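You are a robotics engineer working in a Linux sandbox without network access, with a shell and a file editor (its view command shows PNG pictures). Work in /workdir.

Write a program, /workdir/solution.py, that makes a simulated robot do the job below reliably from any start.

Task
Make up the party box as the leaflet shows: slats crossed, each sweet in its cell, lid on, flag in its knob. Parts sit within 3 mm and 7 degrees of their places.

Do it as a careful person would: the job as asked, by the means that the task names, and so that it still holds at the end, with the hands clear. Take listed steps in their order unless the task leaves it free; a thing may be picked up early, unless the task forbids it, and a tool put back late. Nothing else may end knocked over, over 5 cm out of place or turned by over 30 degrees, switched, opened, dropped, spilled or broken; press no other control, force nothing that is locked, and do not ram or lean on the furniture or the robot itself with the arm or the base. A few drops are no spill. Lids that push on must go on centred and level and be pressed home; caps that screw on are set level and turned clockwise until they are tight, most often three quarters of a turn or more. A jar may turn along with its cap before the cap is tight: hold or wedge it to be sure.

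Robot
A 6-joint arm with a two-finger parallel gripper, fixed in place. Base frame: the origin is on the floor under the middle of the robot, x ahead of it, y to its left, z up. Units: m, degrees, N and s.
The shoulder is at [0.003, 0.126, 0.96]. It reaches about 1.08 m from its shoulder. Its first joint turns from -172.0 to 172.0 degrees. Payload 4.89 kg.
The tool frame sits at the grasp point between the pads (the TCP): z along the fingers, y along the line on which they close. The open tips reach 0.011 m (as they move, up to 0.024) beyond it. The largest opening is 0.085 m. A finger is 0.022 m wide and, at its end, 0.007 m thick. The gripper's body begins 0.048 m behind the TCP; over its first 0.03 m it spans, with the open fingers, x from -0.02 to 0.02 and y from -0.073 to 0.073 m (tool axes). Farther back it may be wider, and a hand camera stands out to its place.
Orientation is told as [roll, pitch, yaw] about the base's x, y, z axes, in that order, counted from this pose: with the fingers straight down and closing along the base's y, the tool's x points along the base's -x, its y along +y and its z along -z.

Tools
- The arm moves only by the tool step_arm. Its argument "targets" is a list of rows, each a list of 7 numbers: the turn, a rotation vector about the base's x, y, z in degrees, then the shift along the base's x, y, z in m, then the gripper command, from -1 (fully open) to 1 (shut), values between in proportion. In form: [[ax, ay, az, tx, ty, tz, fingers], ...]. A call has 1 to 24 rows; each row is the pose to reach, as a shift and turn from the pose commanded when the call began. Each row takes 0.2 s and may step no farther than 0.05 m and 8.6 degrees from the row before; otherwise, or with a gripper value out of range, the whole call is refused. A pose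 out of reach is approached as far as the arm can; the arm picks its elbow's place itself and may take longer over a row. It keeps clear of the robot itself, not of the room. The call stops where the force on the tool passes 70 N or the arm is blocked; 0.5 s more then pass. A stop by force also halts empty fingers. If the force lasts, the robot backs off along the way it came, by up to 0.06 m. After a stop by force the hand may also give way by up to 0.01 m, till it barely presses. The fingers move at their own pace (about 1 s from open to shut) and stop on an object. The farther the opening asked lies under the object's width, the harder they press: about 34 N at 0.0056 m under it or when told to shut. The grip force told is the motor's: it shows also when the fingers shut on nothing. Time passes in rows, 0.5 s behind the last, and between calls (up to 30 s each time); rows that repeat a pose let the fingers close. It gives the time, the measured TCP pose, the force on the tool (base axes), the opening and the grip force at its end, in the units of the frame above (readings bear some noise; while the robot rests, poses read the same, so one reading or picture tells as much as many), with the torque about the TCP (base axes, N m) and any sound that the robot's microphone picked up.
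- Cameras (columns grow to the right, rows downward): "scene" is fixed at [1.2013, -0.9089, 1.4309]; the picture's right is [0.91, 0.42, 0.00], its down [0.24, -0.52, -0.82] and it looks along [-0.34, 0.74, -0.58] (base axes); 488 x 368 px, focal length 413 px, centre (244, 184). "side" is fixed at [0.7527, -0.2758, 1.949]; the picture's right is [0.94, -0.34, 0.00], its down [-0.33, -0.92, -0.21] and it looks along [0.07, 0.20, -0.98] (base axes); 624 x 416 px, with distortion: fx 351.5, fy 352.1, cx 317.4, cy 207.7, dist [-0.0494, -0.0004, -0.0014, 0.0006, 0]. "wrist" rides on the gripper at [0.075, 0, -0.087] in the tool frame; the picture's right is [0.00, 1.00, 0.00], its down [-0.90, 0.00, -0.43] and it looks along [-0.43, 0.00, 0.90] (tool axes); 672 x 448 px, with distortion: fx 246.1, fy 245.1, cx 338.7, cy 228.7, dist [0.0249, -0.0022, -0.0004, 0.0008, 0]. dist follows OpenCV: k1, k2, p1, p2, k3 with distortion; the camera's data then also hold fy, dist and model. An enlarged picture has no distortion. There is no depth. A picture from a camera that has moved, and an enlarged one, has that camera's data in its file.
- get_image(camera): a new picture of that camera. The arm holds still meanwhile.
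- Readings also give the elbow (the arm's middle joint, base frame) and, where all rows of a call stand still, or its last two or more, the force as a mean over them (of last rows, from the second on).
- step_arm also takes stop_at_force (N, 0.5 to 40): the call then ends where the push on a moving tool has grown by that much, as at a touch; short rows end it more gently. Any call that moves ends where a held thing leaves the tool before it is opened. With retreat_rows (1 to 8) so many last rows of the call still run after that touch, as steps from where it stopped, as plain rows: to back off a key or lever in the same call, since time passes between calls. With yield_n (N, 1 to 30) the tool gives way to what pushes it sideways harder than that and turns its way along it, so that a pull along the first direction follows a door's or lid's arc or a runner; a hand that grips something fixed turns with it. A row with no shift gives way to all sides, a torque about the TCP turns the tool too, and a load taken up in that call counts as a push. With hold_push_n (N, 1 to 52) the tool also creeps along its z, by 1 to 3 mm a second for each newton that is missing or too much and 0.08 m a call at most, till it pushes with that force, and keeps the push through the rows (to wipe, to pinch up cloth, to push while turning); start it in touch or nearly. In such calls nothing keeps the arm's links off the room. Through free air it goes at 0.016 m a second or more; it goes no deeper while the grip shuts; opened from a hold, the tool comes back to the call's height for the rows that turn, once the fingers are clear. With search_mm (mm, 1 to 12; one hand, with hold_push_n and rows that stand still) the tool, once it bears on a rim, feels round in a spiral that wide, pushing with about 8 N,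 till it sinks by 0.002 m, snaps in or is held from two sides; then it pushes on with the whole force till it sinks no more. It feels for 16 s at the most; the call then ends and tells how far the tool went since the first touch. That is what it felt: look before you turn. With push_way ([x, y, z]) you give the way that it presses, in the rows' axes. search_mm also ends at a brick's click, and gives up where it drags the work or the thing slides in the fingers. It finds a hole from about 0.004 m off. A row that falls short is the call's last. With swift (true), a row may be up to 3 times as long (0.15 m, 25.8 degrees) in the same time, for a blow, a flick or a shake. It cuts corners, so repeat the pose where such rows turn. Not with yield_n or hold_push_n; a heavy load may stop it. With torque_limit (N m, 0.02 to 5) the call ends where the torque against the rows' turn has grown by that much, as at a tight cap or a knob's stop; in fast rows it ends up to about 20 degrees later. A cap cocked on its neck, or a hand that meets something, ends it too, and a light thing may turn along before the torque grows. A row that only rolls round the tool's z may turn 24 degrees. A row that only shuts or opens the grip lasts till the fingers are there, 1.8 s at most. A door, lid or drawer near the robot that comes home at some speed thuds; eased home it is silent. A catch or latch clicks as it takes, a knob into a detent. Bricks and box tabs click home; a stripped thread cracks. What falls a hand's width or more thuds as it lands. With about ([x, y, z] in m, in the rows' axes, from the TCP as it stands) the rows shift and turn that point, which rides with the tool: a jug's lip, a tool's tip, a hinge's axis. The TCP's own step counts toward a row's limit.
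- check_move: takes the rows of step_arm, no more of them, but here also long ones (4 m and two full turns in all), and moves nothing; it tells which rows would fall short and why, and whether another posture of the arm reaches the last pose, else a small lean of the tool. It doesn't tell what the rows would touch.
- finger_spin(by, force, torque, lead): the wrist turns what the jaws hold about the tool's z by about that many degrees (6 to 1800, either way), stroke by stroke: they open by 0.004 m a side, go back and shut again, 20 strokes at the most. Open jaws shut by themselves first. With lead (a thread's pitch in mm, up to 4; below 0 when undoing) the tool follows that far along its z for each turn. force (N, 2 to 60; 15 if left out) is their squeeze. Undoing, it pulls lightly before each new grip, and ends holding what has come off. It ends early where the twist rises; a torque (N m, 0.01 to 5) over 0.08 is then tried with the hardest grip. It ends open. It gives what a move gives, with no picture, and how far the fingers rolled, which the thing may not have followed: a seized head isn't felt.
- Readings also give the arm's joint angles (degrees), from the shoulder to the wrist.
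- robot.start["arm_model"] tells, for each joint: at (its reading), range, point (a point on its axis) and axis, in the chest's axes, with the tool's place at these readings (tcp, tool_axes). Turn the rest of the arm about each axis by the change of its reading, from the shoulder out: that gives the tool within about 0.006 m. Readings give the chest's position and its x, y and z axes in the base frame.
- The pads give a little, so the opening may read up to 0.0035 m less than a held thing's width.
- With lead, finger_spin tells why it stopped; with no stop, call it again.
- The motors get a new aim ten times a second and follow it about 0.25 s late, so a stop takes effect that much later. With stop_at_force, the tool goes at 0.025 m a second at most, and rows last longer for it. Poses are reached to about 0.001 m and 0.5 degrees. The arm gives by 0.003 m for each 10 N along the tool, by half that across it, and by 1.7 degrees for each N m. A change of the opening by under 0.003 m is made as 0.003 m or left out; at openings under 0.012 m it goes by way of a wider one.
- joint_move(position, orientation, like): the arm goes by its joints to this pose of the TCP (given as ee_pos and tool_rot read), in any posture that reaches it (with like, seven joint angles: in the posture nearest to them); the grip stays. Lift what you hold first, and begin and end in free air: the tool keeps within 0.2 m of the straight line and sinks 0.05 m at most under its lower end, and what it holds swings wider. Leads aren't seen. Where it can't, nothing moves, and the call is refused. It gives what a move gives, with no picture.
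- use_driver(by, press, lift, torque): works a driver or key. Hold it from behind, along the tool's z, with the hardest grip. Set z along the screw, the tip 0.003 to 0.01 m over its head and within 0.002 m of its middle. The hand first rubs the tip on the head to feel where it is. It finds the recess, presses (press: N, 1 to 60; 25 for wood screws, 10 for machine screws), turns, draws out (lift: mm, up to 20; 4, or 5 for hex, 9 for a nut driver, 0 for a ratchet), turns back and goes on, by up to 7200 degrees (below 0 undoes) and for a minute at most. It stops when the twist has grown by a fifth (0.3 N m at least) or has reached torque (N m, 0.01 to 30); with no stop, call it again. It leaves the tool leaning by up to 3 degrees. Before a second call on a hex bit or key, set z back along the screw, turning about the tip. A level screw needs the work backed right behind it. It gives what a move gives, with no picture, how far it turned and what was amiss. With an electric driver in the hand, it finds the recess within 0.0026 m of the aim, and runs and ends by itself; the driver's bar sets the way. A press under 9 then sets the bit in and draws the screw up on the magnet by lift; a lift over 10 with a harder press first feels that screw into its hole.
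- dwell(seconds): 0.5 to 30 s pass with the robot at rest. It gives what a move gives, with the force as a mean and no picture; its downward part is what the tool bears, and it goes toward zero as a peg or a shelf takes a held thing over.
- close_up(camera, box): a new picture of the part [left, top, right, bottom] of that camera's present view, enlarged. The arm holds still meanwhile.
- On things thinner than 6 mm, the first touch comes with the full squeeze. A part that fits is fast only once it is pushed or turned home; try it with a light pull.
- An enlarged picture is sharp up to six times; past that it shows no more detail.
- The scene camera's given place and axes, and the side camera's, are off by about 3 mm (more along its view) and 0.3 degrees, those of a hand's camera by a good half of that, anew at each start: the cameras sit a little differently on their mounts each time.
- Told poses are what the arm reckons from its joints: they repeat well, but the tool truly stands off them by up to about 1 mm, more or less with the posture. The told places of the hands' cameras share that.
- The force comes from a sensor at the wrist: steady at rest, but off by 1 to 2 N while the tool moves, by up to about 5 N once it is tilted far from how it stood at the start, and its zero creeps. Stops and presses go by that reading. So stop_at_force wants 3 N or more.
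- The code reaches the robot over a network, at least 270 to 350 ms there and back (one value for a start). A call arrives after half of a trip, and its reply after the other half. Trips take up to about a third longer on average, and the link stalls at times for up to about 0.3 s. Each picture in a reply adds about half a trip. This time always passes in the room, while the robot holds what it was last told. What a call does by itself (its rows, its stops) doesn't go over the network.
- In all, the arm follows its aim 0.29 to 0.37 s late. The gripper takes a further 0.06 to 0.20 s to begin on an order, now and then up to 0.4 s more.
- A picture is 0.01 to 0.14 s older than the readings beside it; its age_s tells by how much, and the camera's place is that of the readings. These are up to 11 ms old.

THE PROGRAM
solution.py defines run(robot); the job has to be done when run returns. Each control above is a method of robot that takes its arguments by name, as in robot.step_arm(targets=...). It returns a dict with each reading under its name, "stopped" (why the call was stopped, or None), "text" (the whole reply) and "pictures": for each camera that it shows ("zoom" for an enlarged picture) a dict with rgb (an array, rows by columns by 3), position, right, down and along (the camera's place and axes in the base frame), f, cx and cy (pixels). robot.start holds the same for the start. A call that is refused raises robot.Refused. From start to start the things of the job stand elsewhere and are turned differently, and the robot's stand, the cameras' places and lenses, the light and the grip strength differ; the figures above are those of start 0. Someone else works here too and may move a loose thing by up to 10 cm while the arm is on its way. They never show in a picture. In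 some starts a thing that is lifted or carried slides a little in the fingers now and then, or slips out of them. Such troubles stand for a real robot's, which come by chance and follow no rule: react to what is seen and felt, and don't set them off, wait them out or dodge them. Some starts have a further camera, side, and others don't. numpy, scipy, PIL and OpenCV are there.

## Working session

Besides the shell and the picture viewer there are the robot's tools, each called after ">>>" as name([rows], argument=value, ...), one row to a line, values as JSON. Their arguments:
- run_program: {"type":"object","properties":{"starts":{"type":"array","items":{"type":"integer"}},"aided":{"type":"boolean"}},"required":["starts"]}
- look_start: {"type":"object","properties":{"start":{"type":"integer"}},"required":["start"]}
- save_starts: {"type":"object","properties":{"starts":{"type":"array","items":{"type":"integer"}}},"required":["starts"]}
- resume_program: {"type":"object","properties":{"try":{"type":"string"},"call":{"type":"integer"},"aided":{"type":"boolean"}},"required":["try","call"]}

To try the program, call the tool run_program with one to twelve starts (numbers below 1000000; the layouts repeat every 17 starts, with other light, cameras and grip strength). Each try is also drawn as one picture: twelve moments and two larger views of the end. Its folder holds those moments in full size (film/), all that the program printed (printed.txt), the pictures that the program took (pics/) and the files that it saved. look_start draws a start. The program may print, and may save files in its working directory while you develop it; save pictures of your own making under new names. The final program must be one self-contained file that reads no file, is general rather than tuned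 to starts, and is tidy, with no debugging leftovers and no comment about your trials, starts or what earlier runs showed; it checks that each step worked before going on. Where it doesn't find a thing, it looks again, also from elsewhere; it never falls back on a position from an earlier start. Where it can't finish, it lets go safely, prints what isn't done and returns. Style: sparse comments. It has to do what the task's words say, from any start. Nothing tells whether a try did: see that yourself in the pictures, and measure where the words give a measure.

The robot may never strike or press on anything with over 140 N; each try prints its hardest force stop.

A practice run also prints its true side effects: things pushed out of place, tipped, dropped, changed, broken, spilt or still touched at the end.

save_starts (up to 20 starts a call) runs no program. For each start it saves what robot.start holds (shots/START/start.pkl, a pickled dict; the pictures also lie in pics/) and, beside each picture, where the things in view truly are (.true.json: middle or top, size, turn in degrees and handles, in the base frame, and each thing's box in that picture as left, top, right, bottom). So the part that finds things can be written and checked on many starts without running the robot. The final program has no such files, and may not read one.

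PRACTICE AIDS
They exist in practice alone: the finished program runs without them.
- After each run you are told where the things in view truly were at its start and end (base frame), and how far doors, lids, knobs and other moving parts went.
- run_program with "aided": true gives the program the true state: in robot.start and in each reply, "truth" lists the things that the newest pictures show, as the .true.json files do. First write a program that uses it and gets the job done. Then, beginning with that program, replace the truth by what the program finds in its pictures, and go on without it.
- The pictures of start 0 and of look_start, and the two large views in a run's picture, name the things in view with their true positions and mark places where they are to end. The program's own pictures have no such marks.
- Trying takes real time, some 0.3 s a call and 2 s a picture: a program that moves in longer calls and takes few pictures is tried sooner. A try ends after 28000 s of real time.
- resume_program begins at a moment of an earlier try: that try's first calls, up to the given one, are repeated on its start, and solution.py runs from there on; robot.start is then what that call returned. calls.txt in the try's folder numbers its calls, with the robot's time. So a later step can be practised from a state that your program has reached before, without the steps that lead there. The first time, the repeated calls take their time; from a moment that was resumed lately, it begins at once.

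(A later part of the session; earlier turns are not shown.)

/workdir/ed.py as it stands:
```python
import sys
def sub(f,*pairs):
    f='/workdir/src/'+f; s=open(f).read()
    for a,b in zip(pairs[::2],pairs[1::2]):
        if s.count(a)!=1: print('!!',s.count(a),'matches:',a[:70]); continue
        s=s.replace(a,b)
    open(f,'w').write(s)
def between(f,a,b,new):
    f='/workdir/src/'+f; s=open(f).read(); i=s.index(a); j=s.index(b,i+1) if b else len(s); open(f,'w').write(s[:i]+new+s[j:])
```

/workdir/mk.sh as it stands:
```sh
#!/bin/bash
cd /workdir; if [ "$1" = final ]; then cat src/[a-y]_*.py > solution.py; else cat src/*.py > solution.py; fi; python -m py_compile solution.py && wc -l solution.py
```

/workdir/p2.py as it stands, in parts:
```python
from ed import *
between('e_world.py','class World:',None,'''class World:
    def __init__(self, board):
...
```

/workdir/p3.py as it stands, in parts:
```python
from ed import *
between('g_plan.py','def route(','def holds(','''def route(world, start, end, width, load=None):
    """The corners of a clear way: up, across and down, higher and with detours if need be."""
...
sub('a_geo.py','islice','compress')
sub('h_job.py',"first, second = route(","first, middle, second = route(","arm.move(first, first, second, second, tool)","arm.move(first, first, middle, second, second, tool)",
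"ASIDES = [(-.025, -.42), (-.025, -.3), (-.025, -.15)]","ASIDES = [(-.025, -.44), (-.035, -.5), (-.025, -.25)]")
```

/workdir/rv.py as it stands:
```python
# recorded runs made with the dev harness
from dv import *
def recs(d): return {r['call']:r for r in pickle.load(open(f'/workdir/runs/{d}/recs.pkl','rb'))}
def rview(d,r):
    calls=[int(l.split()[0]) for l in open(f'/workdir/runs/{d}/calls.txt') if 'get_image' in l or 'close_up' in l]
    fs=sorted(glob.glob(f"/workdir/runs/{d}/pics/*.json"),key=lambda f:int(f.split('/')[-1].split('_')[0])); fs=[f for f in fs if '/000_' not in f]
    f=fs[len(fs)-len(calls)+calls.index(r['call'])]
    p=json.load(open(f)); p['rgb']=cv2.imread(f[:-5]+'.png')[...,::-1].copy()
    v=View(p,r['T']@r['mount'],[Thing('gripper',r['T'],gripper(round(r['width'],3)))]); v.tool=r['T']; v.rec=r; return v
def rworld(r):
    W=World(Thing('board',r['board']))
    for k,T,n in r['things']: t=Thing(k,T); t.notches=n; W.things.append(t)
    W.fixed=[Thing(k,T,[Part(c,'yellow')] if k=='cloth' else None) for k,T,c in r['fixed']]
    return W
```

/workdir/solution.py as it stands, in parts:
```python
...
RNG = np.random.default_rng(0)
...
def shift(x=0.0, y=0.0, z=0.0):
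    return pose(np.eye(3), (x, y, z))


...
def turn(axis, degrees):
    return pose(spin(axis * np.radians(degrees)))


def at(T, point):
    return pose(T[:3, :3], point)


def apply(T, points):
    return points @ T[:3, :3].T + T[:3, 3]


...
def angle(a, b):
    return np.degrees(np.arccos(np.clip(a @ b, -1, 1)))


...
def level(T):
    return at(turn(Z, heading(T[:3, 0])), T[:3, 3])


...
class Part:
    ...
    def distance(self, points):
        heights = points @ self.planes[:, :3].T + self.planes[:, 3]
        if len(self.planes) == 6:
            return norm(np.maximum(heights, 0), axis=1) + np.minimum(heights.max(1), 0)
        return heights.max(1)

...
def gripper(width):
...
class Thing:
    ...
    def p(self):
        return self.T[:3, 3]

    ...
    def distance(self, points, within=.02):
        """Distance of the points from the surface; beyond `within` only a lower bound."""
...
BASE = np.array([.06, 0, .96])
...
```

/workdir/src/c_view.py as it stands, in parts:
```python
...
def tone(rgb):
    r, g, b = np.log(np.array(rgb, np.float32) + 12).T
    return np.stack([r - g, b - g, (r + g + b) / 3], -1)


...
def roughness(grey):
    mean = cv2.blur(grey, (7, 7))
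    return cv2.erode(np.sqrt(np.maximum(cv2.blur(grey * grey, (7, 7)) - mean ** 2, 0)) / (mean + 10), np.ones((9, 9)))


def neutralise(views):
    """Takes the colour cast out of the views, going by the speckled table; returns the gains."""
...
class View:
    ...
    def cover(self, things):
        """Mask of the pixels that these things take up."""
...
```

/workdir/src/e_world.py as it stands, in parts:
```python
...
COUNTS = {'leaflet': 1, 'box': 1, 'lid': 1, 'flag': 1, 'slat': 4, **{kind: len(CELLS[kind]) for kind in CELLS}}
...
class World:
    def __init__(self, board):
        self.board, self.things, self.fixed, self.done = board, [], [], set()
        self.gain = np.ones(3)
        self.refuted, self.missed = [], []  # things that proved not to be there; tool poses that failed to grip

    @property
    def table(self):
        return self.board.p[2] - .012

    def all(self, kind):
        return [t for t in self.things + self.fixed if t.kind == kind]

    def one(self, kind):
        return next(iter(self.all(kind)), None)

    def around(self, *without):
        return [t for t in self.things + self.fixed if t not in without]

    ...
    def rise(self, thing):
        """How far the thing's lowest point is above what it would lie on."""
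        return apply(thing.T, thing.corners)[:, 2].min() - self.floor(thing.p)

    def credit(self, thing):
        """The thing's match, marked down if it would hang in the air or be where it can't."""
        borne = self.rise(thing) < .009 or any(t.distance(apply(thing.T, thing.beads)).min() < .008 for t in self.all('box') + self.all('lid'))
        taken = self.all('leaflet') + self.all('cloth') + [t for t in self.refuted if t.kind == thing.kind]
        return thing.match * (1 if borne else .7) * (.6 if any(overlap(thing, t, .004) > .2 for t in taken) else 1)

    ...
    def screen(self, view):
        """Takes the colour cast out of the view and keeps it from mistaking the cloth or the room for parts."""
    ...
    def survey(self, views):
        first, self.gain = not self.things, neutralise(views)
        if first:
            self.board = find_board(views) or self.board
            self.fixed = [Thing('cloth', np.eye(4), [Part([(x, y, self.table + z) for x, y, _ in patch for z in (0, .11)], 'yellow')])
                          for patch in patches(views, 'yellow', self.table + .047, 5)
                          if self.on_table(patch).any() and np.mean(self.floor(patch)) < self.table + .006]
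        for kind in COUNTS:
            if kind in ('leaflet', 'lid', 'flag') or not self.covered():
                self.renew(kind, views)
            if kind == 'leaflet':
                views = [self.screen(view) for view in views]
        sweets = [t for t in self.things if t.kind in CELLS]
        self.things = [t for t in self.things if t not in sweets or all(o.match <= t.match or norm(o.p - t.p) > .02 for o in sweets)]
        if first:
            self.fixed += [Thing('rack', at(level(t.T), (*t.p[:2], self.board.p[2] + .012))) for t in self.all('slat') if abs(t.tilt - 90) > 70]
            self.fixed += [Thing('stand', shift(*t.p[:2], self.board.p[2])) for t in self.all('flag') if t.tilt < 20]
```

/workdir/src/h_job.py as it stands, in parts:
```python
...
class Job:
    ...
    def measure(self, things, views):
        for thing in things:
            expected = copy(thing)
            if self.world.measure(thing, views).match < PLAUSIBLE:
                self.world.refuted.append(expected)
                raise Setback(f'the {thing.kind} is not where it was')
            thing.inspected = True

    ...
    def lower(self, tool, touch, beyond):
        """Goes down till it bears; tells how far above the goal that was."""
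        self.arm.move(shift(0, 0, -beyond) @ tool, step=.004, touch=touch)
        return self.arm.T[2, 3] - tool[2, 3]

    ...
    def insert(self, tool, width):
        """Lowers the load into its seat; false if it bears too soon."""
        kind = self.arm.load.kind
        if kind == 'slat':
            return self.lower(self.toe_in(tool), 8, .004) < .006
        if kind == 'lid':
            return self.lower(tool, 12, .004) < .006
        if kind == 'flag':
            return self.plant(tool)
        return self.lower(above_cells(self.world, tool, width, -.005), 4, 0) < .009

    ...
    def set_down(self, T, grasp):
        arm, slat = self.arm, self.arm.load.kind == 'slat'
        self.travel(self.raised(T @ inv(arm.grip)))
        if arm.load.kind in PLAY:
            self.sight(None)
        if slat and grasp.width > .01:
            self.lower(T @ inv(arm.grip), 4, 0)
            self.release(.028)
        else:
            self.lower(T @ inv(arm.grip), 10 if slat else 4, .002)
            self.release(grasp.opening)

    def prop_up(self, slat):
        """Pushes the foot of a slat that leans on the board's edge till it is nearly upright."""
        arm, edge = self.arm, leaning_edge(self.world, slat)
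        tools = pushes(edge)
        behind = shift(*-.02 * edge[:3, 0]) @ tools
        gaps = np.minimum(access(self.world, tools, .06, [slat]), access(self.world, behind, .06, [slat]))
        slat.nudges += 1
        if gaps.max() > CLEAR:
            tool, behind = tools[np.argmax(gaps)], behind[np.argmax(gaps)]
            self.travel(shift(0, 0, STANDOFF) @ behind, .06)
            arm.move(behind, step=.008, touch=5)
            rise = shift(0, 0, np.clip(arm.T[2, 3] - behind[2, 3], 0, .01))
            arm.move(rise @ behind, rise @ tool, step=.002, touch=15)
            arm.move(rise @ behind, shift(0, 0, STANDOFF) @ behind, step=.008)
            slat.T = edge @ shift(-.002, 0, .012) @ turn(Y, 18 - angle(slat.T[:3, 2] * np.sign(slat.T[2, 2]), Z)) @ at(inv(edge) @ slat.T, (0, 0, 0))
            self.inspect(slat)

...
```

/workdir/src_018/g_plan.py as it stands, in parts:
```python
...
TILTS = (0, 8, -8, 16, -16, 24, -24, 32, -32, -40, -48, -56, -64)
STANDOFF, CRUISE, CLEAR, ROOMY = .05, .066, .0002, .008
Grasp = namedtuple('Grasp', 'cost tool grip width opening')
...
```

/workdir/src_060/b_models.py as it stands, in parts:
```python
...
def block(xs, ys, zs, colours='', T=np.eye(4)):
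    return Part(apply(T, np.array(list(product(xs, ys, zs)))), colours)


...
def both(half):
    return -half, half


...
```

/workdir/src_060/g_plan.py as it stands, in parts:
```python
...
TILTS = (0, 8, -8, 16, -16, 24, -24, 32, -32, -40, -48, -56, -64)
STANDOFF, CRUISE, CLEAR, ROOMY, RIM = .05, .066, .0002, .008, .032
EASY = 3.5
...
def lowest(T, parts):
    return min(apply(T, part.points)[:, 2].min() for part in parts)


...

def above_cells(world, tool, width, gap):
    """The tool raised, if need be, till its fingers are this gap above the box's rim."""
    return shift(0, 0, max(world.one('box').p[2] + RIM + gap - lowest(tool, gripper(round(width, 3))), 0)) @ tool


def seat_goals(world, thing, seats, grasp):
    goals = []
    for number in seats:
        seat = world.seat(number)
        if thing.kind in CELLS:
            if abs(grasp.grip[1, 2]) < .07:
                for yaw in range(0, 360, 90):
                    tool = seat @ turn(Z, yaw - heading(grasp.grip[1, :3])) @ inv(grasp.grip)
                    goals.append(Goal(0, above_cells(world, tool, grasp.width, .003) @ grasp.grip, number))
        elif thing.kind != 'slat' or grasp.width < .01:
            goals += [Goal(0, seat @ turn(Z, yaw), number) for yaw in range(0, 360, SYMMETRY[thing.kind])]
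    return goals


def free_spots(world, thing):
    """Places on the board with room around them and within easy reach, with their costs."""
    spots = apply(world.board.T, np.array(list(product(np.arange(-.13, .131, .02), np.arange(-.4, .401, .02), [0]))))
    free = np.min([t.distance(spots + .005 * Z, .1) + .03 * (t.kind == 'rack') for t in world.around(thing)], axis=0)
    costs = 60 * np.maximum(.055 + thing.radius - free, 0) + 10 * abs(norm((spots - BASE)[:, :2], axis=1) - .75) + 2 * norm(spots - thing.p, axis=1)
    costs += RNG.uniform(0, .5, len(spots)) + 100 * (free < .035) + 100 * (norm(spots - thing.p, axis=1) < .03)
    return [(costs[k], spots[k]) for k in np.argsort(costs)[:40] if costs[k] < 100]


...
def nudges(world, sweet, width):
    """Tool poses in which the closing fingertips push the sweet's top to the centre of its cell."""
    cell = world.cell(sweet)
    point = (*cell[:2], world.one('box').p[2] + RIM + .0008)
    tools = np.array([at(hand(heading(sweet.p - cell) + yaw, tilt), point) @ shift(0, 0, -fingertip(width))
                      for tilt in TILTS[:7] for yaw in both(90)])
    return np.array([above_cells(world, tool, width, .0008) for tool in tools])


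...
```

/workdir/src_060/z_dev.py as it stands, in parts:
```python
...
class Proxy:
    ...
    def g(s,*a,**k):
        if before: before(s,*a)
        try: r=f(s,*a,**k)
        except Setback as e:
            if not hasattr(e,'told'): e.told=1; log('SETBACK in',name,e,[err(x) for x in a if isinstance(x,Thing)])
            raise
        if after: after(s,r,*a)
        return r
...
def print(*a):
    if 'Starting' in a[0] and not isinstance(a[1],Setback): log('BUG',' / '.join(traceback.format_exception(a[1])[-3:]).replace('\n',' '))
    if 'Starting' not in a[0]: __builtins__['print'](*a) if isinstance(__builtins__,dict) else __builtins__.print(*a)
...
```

```bash
cd /workdir; python - <<'EOF'
from ed import *
sub('g_plan.py','''def above_cells(world, tool, width, gap):
    """The tool raised, if need be, till its fingers are this gap above the box's rim."""
    return shift(0, 0, max(world.one('box').p[2] + RIM + gap - lowest(tool, gripper(round(width, 3))), 0)) @ tool
''','''def above(height, tool, width):
    """The tool raised, if need be, till its fingers are clear of this height."""
    return shift(0, 0, max(height - lowest(tool, gripper(round(width, 3))), 0)) @ tool
''',
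"above_cells(world, tool, grasp.width, .003)","above(world.rim + .003, tool, grasp.width)",
"world.one('box').p[2] + RIM + .0008)","world.rim)",
"above_cells(world, tool, width, .0008)","above(world.rim + .0008, tool, width)",
"STANDOFF, CRUISE, CLEAR, ROOMY, RIM = .05, .066, .0002, .008, .032","STANDOFF, CRUISE, CLEAR, ROOMY = .05, .066, .0002, .008",
"""    costs = 60 * np.maximum(.055 + thing.radius - free, 0) + 10 * abs(norm((spots - BASE)[:, :2], axis=1) - .75) + 2 * norm(spots - thing.p, axis=1)
    costs += RNG.uniform(0, .5, len(spots)) + 100 * (free < .035) + 100 * (norm(spots - thing.p, axis=1) < .03)
""","""    way = norm(spots - thing.p, axis=1)
    costs = 60 * np.maximum(.055 + thing.radius - free, 0) + 10 * abs(norm((spots - BASE)[:, :2], axis=1) - .75) + 2 * way
    costs += RNG.uniform(0, .5, len(spots)) + 100 * (free < .035) + 100 * (way < .03)
""")
sub('e_world.py',"""    def all(self, kind):""","""    @property
    def rim(self):
        return self.one('box').p[2] + .032

    def all(self, kind):""",
"""        borne = self.rise(thing) < .009 or any(t.distance(apply(thing.T, thing.beads)).min() < .008 for t in self.all('box') + self.all('lid'))
""","""        points = apply(thing.T, thing.beads)
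        borne = self.rise(thing) < .009 or any(t.distance(points).min() < .008 for t in self.all('box') + self.all('lid'))
""",
"""            self.fixed += [Thing('rack', at(level(t.T), (*t.p[:2], self.board.p[2] + .012))) for t in self.all('slat') if abs(t.tilt - 90) > 70]
""","""            self.fixed += [Thing('rack', at(level(t.T), (*t.p[:2], self.board.p[2] + .012)))
                           for t in self.all('slat') if abs(t.tilt - 90) > 70]
""")
sub('h_job.py',"above_cells(self.world, tool, width, -.005)","above(self.world.rim - .005, tool, width)",
"self.lower(T @ inv(arm.grip), 4, 0)","self.lower(above(self.world.table, T @ inv(arm.grip), .026), 4, 0)",
"""            slat.T = edge @ shift(-.002, 0, .012) @ turn(Y, 18 - angle(slat.T[:3, 2] * np.sign(slat.T[2, 2]), Z)) @ at(inv(edge) @ slat.T, (0, 0, 0))
""","""            lean = min(slat.tilt, 180 - slat.tilt)
            slat.T = edge @ shift(-.002, 0, .012) @ turn(Y, 18 - lean) @ at(inv(edge) @ slat.T, (0, 0, 0))
""")
EOF
grep -n "above_cells\|RIM" src/*.py; ./mk.sh final; awk 'length>140' solution.py; python -m pyflakes solution.py 2>&1 | head; for s in 161 67 130 73; do ./lg.sh 066_start$s "fing 0\|lower\|plant\|pick\|\]  sight\|\]  box\|insp \|== .* T0 \|calib" 150 | cut -c1-150; done
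```

```text
1818 solution.py
python3.13: No module named pyflakes
[17] survey 17 leaf 0.56 | box 0.00 | choc 0.71 | fudg 0.58 | fudg 0.57
[81] == slat [0.81  0.185 0.764] T180 -> 2 [ 0.875 -0.202  0.77 ] yaw 0,-0 c0.4
[98] SETBACK in carry_out the slat does not go in []
[114] survey 17 leaf 0.58 | slat 1.05 | coco 0.73 | fudg 0.58 | fudg 0.54
[124] == slat [0.81  0.145 0.764] T180 -> 2 [ 0.876 -0.202  0.77 ] yaw 0,-0 c0.7
[141] SETBACK in carry_out the slat does not go in []
[157] survey 17 leaf 0.55 | slat 1.05 | coco 0.71 | fudg 0.56 | fudg 0.45
[167] == slat [0.799 0.185 0.764] T180 -> 2 [ 0.876 -0.202  0.769] yaw 0,-0 c0.6
[190] == slat [0.806 0.145 0.764] T180 -> 3 [ 0.876 -0.259  0.769] yaw 0,-0 c0.7
[389]  lift 0.036 1.2
[482] == flag [ 0.76  -0.389  0.752] T7 -> 14 [ 0.876 -0.231  0.807] yaw -90,-90 tilt -7,0 c0.5
[520] END [0, 1, 2, 3, 4, 5, 6, 7, 8, 9, 10, 11, 12, 13, 14] t 1336.9 cpu 154
[17] survey 17 leaf 0.58 | box 0.00 | choc 0.66 | choc 0.52
[64] STOP stopped in row 6: the held thing left the tool; the commande
[64] SETBACK in lift it slipped out of the fingers []
[71] SETBACK in travel no clear way for the arm []
[79] survey 17 leaf 0.57 | slat 1.02 | choc 0.55
[89] == slat [0.811 0.068 0.769] T10 -> 1 [ 0.847 -0.227  0.77 ] yaw 1,90 tilt -3,0 c0.9
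[112] == slat [0.81  0.146 0.765] T180 -> 3 [ 0.875 -0.255  0.77 ] yaw 0,-0 c0.7
[135] == slat [0.81  0.186 0.764] T180 -> 2 [ 0.876 -0.198  0.769] yaw 0,-0 c0.6
[335]  lift 0.0356 2.5
[427] == flag [ 0.761 -0.388  0.752] T7 -> 14 [ 0.876 -0.227  0.807] yaw 90,90 tilt 7,0 c0.5
[463] END [0, 1, 2, 3, 4, 5, 6, 7, 8, 9, 10, 11, 12, 13, 14] t 1152.9 cpu 133
[17] survey 17 leaf 0.51 | box 0.00 | lid 0.52 | flag 0.48 T8 | choc 0.58 | choc 0.57 | coco 0.55 | coco 0.54 | fudg 0.46 | fudg 0.44
[81] == slat [0.86  0.284 0.764] T180 -> 2 [ 0.924 -0.102  0.77 ] yaw 0,-0 c0.6
[104] == slat [0.86  0.244 0.764] T180 -> 3 [ 0.925 -0.158  0.77 ] yaw 0,-0 c0.3
[133] STOP stopped in row 6: the held thing left the tool; the commande
[133] SETBACK in lift it slipped out of the fingers []
[149] survey 17 leaf 0.55 | slat 1.03 | coco 0.63 | fudg 0.55 | fudg 0.51
[327]  lift 0.036 1.1
[369] SETBACK in inspect the fudge is not where it was ['fudge e-16.4,-63.5,1.1 m0.00']
[385] survey 17 leaf 0.49 | choc 0.97 | coco 0.58 | coco 0.55 | fudg 0.46
[444] == flag [ 0.809 -0.29   0.752] T7 -> 14 [ 0.927 -0.13   0.807] yaw -90,-90 tilt -7,0 c0.7
[480] END [0, 1, 2, 3, 4, 5, 6, 7, 8, 9, 10, 11, 12, 13, 14] t 1264.8 cpu 190
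[17] survey 17 leaf 0.59 | box 0.00 | choc 0.67 | choc 0.60 T103 | coco 0.69 T105 | fudg 0.57 | fudg 0.56
[81] == slat [0.71  0.145 0.764] T180 -> 3 [ 0.775 -0.259  0.77 ] yaw 0,-0 c0.5
[104] == slat [0.71  0.185 0.763] T180 -> 2 [ 0.776 -0.202  0.77 ] yaw -0,-0 c0.6
[199] == chocolate [ 0.944 -0.27   0.757] T111 -> None [ 0.823 -0.051  0.769] yaw 5,85 tilt 12,12 c2.9
[214] == chocolate [ 0.822 -0.05   0.769] T114 -> None [0.843 0.069 0.773] yaw -92,-100 tilt 32,-64 c10.3
[277] == coconut [ 0.935 -0.152  0.757] T112 -> None [0.823 0.009 0.769] yaw 0,80 c1.5
[292] == coconut [0.822 0.009 0.769] T111 -> None [0.843 0.089 0.773] yaw -102,-100 tilt 36,-64 c10.1
[339] STOP stopped in row 1: the held thing left the tool; the commande
[347]  lift 0.0349 1.9
[440] == flag [ 0.66  -0.389  0.752] T7 -> 14 [ 0.777 -0.232  0.807] yaw -90,-90 tilt -7,0 c0.5
[458] == straighten T5.0
[474] END [0, 1, 2, 3, 4, 5, 6, 7, 8, 9, 10, 11, 12, 13, 14] t 1203.8 cpu 198
```

```bash
cd /workdir; for d in runs/056_*; do grep -m1 "survey" $d/log.txt | grep -o "fudg 0...\|leaf 0..." | cut -c6- | tr '\n' ' '; echo -n "; "; done; echo; cat > t56.py <<'EOF'
from rv import *
rows={}
for d in sorted(glob.glob('runs/066_*')):
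    d=d[5:]; R=recs(d); cs=sorted(R); V=[rview(d,R[c]) for c in cs[:7]]; g=neutralise(V); W=rworld(R[cs[7]])
    b=np.median(np.concatenate([v.image.mean(2)[(roughness(v.image.mean(2))>.025)&(v.image.mean(2)>60)] for v in V]))
    cols=[]
    for t in W.all('fudge'):
        for v in V:
            m=(v.cover([Thing('f',t.T,[block(both(.008),both(.008),(.015,.0155),'x')])])&v.open)>0
            if m.sum()>5: cols.append(np.median(v.image[m],0))
    print(d,g.round(3),'bright %.0f'%b,'fudge top',np.median(cols,0).round(),tone(np.median(cols,0)))
    for name,k in (('as is',1),('b135',135/b),('warm',np.array([1.02,1,.98]))):
        W.gain=g*k; U=[W.screen(copy(v)) for v in V]
        rows.setdefault(name,[]).append([np.mean([W.measure(copy(t),U,W.around(t)).match for t in W.all(kind)]) for kind in COUNTS])
print(list(COUNTS))
for n,r in rows.items(): print(n,np.mean(r,0).round(2),np.min(r,0).round(2))
print(tone([(80, 48, 16), (157, 114, 56), (211, 170, 94), (251, 210, 128)]),tone([(100, 70, 30), (160, 124, 70), (220, 184, 122),(167, 142, 93), (214, 194, 140)]))
EOF
python t56.py
```

```text
0.50 0.60 0.59 ; 0.60 0.56 0.54 ; 0.51 0.60 0.54 ; 0.58 0.57 0.54 ; 0.61 0.60 0.56 ; 0.56 0.58 0.55 ; 0.55 0.49 0.40 ; 0.61 0.57 0.54 ; 
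066_start124 [0.927 1.    1.022] bright 128 fudge top [223. 177.  99.] [ 0.2188 -0.5316  5.1367]
066_start130 [1.024 1.    0.991] bright 114 fudge top [185. 150.  80.] [ 0.1933 -0.5648  4.966 ]
066_start161 [1.152 1.    0.938] bright 132 fudge top [223. 183. 106.] [ 0.1859 -0.505   5.1673]
066_start67 [0.943 1.    1.081] bright 142 fudge top [239. 204. 125.] [ 0.153  -0.4524  5.2734]
066_start73 [1.255 1.    0.88 ] bright 142 fudge top [251. 200. 114.] [ 0.2125 -0.5232  5.2545]
066_start74 [1.022 1.    0.993] bright 140 fudge top [231. 187. 109.] [ 0.1986 -0.4957  5.1961]
['leaflet', 'box', 'lid', 'flag', 'slat', 'chocolate', 'coconut', 'strawberry', 'fudge']
as is [0.51 0.85 0.6  0.64 0.77 0.63 0.69 0.71 0.53] [0.48 0.75 0.51 0.49 0.67 0.53 0.53 0.62 0.43]
b135 [0.51 0.84 0.6  0.64 0.77 0.62 0.7  0.72 0.53] [0.48 0.73 0.54 0.5  0.66 0.52 0.62 0.61 0.42]
warm [0.51 0.82 0.63 0.65 0.77 0.62 0.68 0.71 0.55] [0.48 0.73 0.54 0.49 0.65 0.52 0.54 0.61 0.46]
[[ 0.4274 -0.7621  3.9828]
 [ 0.2936 -0.6168  4.7286]
 [ 0.2032 -0.5406  5.0915]
 [ 0.1695 -0.461   5.3055]] [[ 0.3118 -0.669   4.2876]
 [ 0.2348 -0.5059  4.8223]
 [ 0.1686 -0.3803  5.2076]
 [ 0.1504 -0.383   4.9594]
 [ 0.0927 -0.304   5.2574]]
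```

```bash
cd /workdir; ./mk.sh final; cp -r src src_067; md5sum solution.py; grep -c "truth\|pickle\|open(" solution.py
```

```text
1818 solution.py
e8c3bcf2a6567bbdbb6236cd0379c782  solution.py
0
```

>>> run_program(starts=[204,206,208,210,212,214])

```text
start 204: the program ran to its end; ended at 1275 s after 529 calls; force stops 0; side effects: none; picture: runs/067_start204/film.png
truly, at the start (base frame, m): divider slat middle [0.76, 0.165, 0.764], turned 180.0 degrees; divider slat middle [0.76, 0.205, 0.764], turned 180.0 degrees; divider slat middle [0.76, 0.245, 0.764], turned 180.0 degrees; divider slat middle [0.76, 0.285, 0.764], turned 180.0 degrees; chocolate sweet middle [0.996, -0.081, 0.756], turned -71.0 degrees; chocolate sweet middle [0.668, -0.059, 0.769], turned 89.0 degrees; chocolate sweet middle [0.833, 0.082, 0.769], turned -92.0 degrees; chocolate sweet middle [0.889, -0.318, 0.769], turned -67.0 degrees; coconut sweet middle [0.905, 0.088, 0.769], turned -165.0 degrees; coconut sweet middle [0.682, 0.006, 0.769], turned -168.0 degrees; peanut fudge middle [0.754, 0.017, 0.768], turned 59.0 degrees; peanut fudge middle [0.641, 0.125, 0.768], turned -5.0 degrees; strawberry sweet middle [0.767, 0.08, 0.769], turned -91.0 degrees; window lid middle [0.764, -0.491, 0.785], turned 87.0 degrees; little flag middle [0.71, -0.293, 0.794], turned 90.0 degrees; sweets leaflet middle [0.51, -0.13, 0.873], turned 90.0 degrees
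truly, at the end (base frame, m): divider slat middle [0.799, -0.13, 0.77], turned 89.0 degrees; divider slat middle [0.856, -0.13, 0.77], turned 89.0 degrees; divider slat middle [0.828, -0.102, 0.77], turned 179.0 degrees; divider slat middle [0.827, -0.158, 0.77], turned 179.0 degrees; chocolate sweet middle [0.77, -0.185, 0.775], turned 53.0 degrees; chocolate sweet middle [0.884, -0.075, 0.775], turned 101.0 degrees; chocolate sweet middle [0.772, -0.073, 0.775], turned -94.0 degrees; chocolate sweet middle [0.883, -0.187, 0.775], turned -67.0 degrees; coconut sweet middle [0.771, -0.129, 0.775], turned 145.0 degrees; coconut sweet middle [0.884, -0.131, 0.775], turned -171.0 degrees; peanut fudge middle [0.827, -0.186, 0.774], turned 56.0 degrees; peanut fudge middle [0.829, -0.073, 0.774], turned 33.0 degrees; strawberry sweet middle [0.827, -0.129, 0.775], turned -46.0 degrees; window lid middle [0.826, -0.129, 0.791], turned 89.0 degrees; little flag middle [0.826, -0.13, 0.849], turned 89.0 degrees; sweets box middle [0.828, -0.13, 0.768], turned 89.0 degrees
Starting over from what is there: the chocolate is not where it was
The party box is made up.

start 206: the program ran to its end; ended at 1398 s after 556 calls; force stops 0; side effects: none; picture: runs/067_start206/film.png
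truly, at the start (base frame, m): divider slat middle [0.81, 0.065, 0.764], turned -180.0 degrees; divider slat middle [0.81, 0.105, 0.764], turned -180.0 degrees; divider slat middle [0.81, 0.145, 0.764], turned -180.0 degrees; divider slat middle [0.81, 0.185, 0.764], turned -180.0 degrees; chocolate sweet middle [0.917, -0.379, 0.769], turned -96.0 degrees; chocolate sweet middle [0.88, -0.088, 0.769], turned -117.0 degrees; chocolate sweet middle [0.693, -0.058, 0.769], turned 76.0 degrees; chocolate sweet middle [1.046, -0.148, 0.757], turned 69.0 degrees; coconut sweet middle [0.91, -0.015, 0.769], turned 143.0 degrees; coconut sweet middle [0.813, -0.077, 0.769], turned 8.0 degrees; peanut fudge middle [0.798, 0.0, 0.768], turned -163.0 degrees; peanut fudge middle [0.71, 0.006, 0.768], turned 166.0 degrees; strawberry sweet middle [0.719, -0.127, 0.769], turned -93.0 degrees; window lid middle [0.825, -0.584, 0.785], turned 162.0 degrees; little flag middle [0.76, -0.392, 0.794], turned 90.0 degrees; yellow t-shirt middle [0.562, 0.146, 0.772], its own corners (two of the hem, then the upper outer ends) [[0.641, 0.15, 0.741], [0.569, 0.142, 0.741], [0.513, 0.244, 0.741], [0.617, 0.069, 0.741]], the middle of its top edge [0.478, 0.169, 0.745], 20% lying open
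truly, at the end (base frame, m): divider slat middle [0.905, -0.23, 0.77], turned 90.0 degrees; divider slat middle [0.849, -0.23, 0.77], turned -90.0 degrees; divider slat middle [0.877, -0.259, 0.77], turned 180.0 degrees; divider slat middle [0.877, -0.202, 0.77], turned 180.0 degrees; chocolate sweet middle [0.933, -0.287, 0.775], turned -56.0 degrees; chocolate sweet middle [0.821, -0.174, 0.775], turned -102.0 degrees; chocolate sweet middle [0.82, -0.287, 0.775], turned 27.0 degrees; chocolate sweet middle [0.933, -0.174, 0.775], turned -45.0 degrees; coconut sweet middle [0.933, -0.23, 0.775], turned 131.0 degrees; coconut sweet middle [0.822, -0.23, 0.775], turned -4.0 degrees; peanut fudge middle [0.877, -0.287, 0.774], turned -152.0 degrees; peanut fudge middle [0.877, -0.174, 0.774], turned 169.0 degrees; strawberry sweet middle [0.876, -0.23, 0.775], turned -100.0 degrees; window lid middle [0.878, -0.229, 0.791], turned 180.0 degrees; little flag middle [0.878, -0.231, 0.849], turned 90.0 degrees; sweets leaflet middle [0.562, -0.229, 0.873], turned 90.0 degrees
Starting over from what is there: the chocolate is not where it was
The party box is made up.

start 208: the simulator could not run this start; take another

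start 210: the program ran to its end; ended at 1589 s after 642 calls; force stops 0; side effects: none; picture: runs/067_start210/film.png
truly, at the start (base frame, m): divider slat middle [0.81, 0.115, 0.764], turned -180.0 degrees; divider slat middle [0.81, 0.155, 0.764], turned -180.0 degrees; divider slat middle [0.81, 0.195, 0.764], turned -180.0 degrees; divider slat middle [0.81, 0.235, 0.764], turned -180.0 degrees; chocolate sweet middle [1.041, 0.067, 0.756], turned 98.0 degrees; chocolate sweet middle [0.775, 0.311, 0.757], turned -11.0 degrees; chocolate sweet middle [0.693, -0.076, 0.769], turned 161.0 degrees; chocolate sweet middle [0.966, -0.414, 0.769], turned -125.0 degrees; coconut sweet middle [1.029, -0.037, 0.757], turned -105.0 degrees; coconut sweet middle [0.814, -0.013, 0.769], turned 14.0 degrees; peanut fudge middle [0.877, -0.045, 0.768], turned -12.0 degrees; peanut fudge middle [0.745, -0.011, 0.768], turned 122.0 degrees; strawberry sweet middle [0.84, 0.316, 0.757], turned -49.0 degrees; window lid middle [0.822, -0.507, 0.785], turned 173.0 degrees; little flag middle [0.76, -0.342, 0.794], turned 90.0 degrees; sweets leaflet middle [0.56, -0.18, 0.873], turned 90.0 degrees
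truly, at the end (base frame, m): divider slat middle [0.905, -0.179, 0.77], turned -90.0 degrees; divider slat middle [0.848, -0.18, 0.77], turned 90.0 degrees; divider slat middle [0.877, -0.15, 0.77], turned -180.0 degrees; divider slat middle [0.877, -0.207, 0.77], turned -180.0 degrees; chocolate sweet middle [0.934, -0.235, 0.775], turned 146.0 degrees; chocolate sweet middle [0.821, -0.236, 0.775], turned -76.0 degrees; chocolate sweet middle [0.821, -0.123, 0.775], turned 155.0 degrees; chocolate sweet middle [0.933, -0.123, 0.775], turned -133.0 degrees; coconut sweet middle [0.822, -0.18, 0.775], turned -141.0 degrees; coconut sweet middle [0.933, -0.18, 0.775], turned 13.0 degrees; peanut fudge middle [0.877, -0.235, 0.774], turned -55.0 degrees; peanut fudge middle [0.878, -0.123, 0.774], turned 168.0 degrees; strawberry sweet middle [0.877, -0.179, 0.775], turned -33.0 degrees; window lid middle [0.878, -0.179, 0.791], turned -180.0 degrees; little flag middle [0.878, -0.18, 0.849], turned 90.0 degrees; sweets leaflet middle [0.563, -0.178, 0.873], turned 90.0 degrees
Starting over from what is there: it slipped out of the fingers
Starting over from what is there: it slipped out of the fingers
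Starting over from what is there: the chocolate is not where it was
The party box is made up.

start 212: the program ran to its end; ended at 1078 s after 440 calls; force stops 0; side effects: none; picture: runs/067_start212/film.png
truly, at the start (base frame, m): divider slat middle [0.81, 0.065, 0.764], turned 180.0 degrees; divider slat middle [0.81, 0.105, 0.764], turned 180.0 degrees; divider slat middle [0.81, 0.145, 0.764], turned 180.0 degrees; divider slat middle [0.81, 0.185, 0.764], turned 180.0 degrees; chocolate sweet middle [1.037, -0.245, 0.757], turned 20.0 degrees; chocolate sweet middle [0.705, -0.001, 0.769], turned 88.0 degrees; chocolate sweet middle [0.748, -0.056, 0.769], turned 176.0 degrees; chocolate sweet middle [0.975, -0.368, 0.769], turned -17.0 degrees; coconut sweet middle [0.978, -0.001, 0.769], turned 67.0 degrees; coconut sweet middle [0.8, -0.075, 0.769], turned 90.0 degrees; peanut fudge middle [0.87, -0.075, 0.768], turned 90.0 degrees; peanut fudge middle [0.773, 0.231, 0.756], turned -22.0 degrees; strawberry sweet middle [0.718, -0.151, 0.769], turned -29.0 degrees; window lid middle [0.826, -0.584, 0.785], turned -166.0 degrees; little flag middle [0.76, -0.393, 0.794], turned 90.0 degrees; yellow t-shirt middle [0.562, 0.146, 0.772], its own corners (two of the hem, then the upper outer ends) [[0.641, 0.15, 0.741], [0.569, 0.142, 0.741], [0.513, 0.244, 0.741], [0.617, 0.069, 0.741]], the middle of its top edge [0.478, 0.169, 0.745], 20% lying open
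truly, at the end (base frame, m): divider slat middle [0.848, -0.231, 0.77], turned -90.0 degrees; divider slat middle [0.904, -0.231, 0.77], turned 90.0 degrees; divider slat middle [0.876, -0.203, 0.77], turned 180.0 degrees; divider slat middle [0.876, -0.259, 0.77], turned 180.0 degrees; chocolate sweet middle [0.932, -0.287, 0.775], turned 21.0 degrees; chocolate sweet middle [0.821, -0.287, 0.775], turned 101.0 degrees; chocolate sweet middle [0.82, -0.174, 0.775], turned -179.0 degrees; chocolate sweet middle [0.933, -0.175, 0.775], turned 10.0 degrees; coconut sweet middle [0.821, -0.232, 0.775], turned 56.0 degrees; coconut sweet middle [0.931, -0.231, 0.775], turned 130.0 degrees; peanut fudge middle [0.876, -0.287, 0.774], turned 124.0 degrees; peanut fudge middle [0.877, -0.175, 0.774], turned -11.0 degrees; strawberry sweet middle [0.877, -0.231, 0.775], turned -33.0 degrees; window lid middle [0.876, -0.231, 0.791], turned 180.0 degrees; little flag middle [0.877, -0.232, 0.849], turned 90.0 degrees; sweets leaflet middle [0.556, -0.23, 0.873], turned 90.0 degrees
The party box is made up.

start 214: the program ran to its end; ended at 980 s after 406 calls; force stops 0; side effects: none; picture: runs/067_start214/film.png
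truly, at the start (base frame, m): divider slat middle [0.71, 0.115, 0.764], turned 180.0 degrees; divider slat middle [0.71, 0.155, 0.764], turned 180.0 degrees; divider slat middle [0.71, 0.195, 0.764], turned 180.0 degrees; divider slat middle [0.71, 0.235, 0.764], turned 180.0 degrees; chocolate sweet middle [0.918, -0.167, 0.757], turned -135.0 degrees; chocolate sweet middle [0.588, -0.09, 0.769], turned 1.0 degrees; chocolate sweet middle [0.63, -0.025, 0.769], turned 90.0 degrees; chocolate sweet middle [0.84, -0.43, 0.769], turned -66.0 degrees; coconut sweet middle [0.918, -0.009, 0.757], turned 50.0 degrees; coconut sweet middle [0.616, 0.029, 0.769], turned 6.0 degrees; peanut fudge middle [0.723, -0.037, 0.768], turned 121.0 degrees; peanut fudge middle [0.698, 0.074, 0.768], turned -67.0 degrees; strawberry sweet middle [0.742, 0.288, 0.757], turned 59.0 degrees; window lid middle [0.654, -0.542, 0.785], turned 39.0 degrees; little flag middle [0.66, -0.343, 0.794], turned 90.0 degrees; yellow t-shirt middle [0.462, 0.196, 0.772], its own corners (two of the hem, then the upper outer ends) [[0.541, 0.2, 0.741], [0.469, 0.192, 0.741], [0.413, 0.294, 0.741], [0.517, 0.119, 0.741]], the middle of its top edge [0.378, 0.219, 0.745], 20% lying open
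truly, at the end (base frame, m): divider slat middle [0.748, -0.179, 0.77], turned -90.0 degrees; divider slat middle [0.804, -0.179, 0.77], turned -90.0 degrees; divider slat middle [0.776, -0.207, 0.77], turned 180.0 degrees; divider slat middle [0.776, -0.151, 0.77], turned 180.0 degrees; chocolate sweet middle [0.832, -0.235, 0.775], turned -134.0 degrees; chocolate sweet middle [0.72, -0.235, 0.775], turned -34.0 degrees; chocolate sweet middle [0.832, -0.124, 0.775], turned 89.0 degrees; chocolate sweet middle [0.72, -0.123, 0.775], turned -47.0 degrees; coconut sweet middle [0.72, -0.179, 0.775], turned 57.0 degrees; coconut sweet middle [0.831, -0.18, 0.775], turned -82.0 degrees; peanut fudge middle [0.776, -0.233, 0.774], turned 101.0 degrees; peanut fudge middle [0.776, -0.123, 0.774], turned -86.0 degrees; strawberry sweet middle [0.776, -0.179, 0.775], turned 88.0 degrees; window lid middle [0.776, -0.179, 0.791], turned 0.0 degrees; little flag middle [0.776, -0.178, 0.849], turned 90.0 degrees; sweets box middle [0.776, -0.179, 0.768], turned 90.0 degrees
The party box is made up.
```

```bash
cd /workdir; ls runs/067_start204 runs/067_start204/film | head -40; cat runs/067_start204/printed.txt
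```

```text
runs/067_start204:
calls.txt
film
film.png
pics
printed.txt
solution.py

runs/067_start204/film:
00_0s.png
01_71s.png
02_105s.png
03_155s.png
04_224s.png
05_312s.png
06_390s.png
07_553s.png
08_766s.png
09_995s.png
10_1104s.png
11_1275s.png
Starting over from what is there: the chocolate is not where it was
The party box is made up.
```

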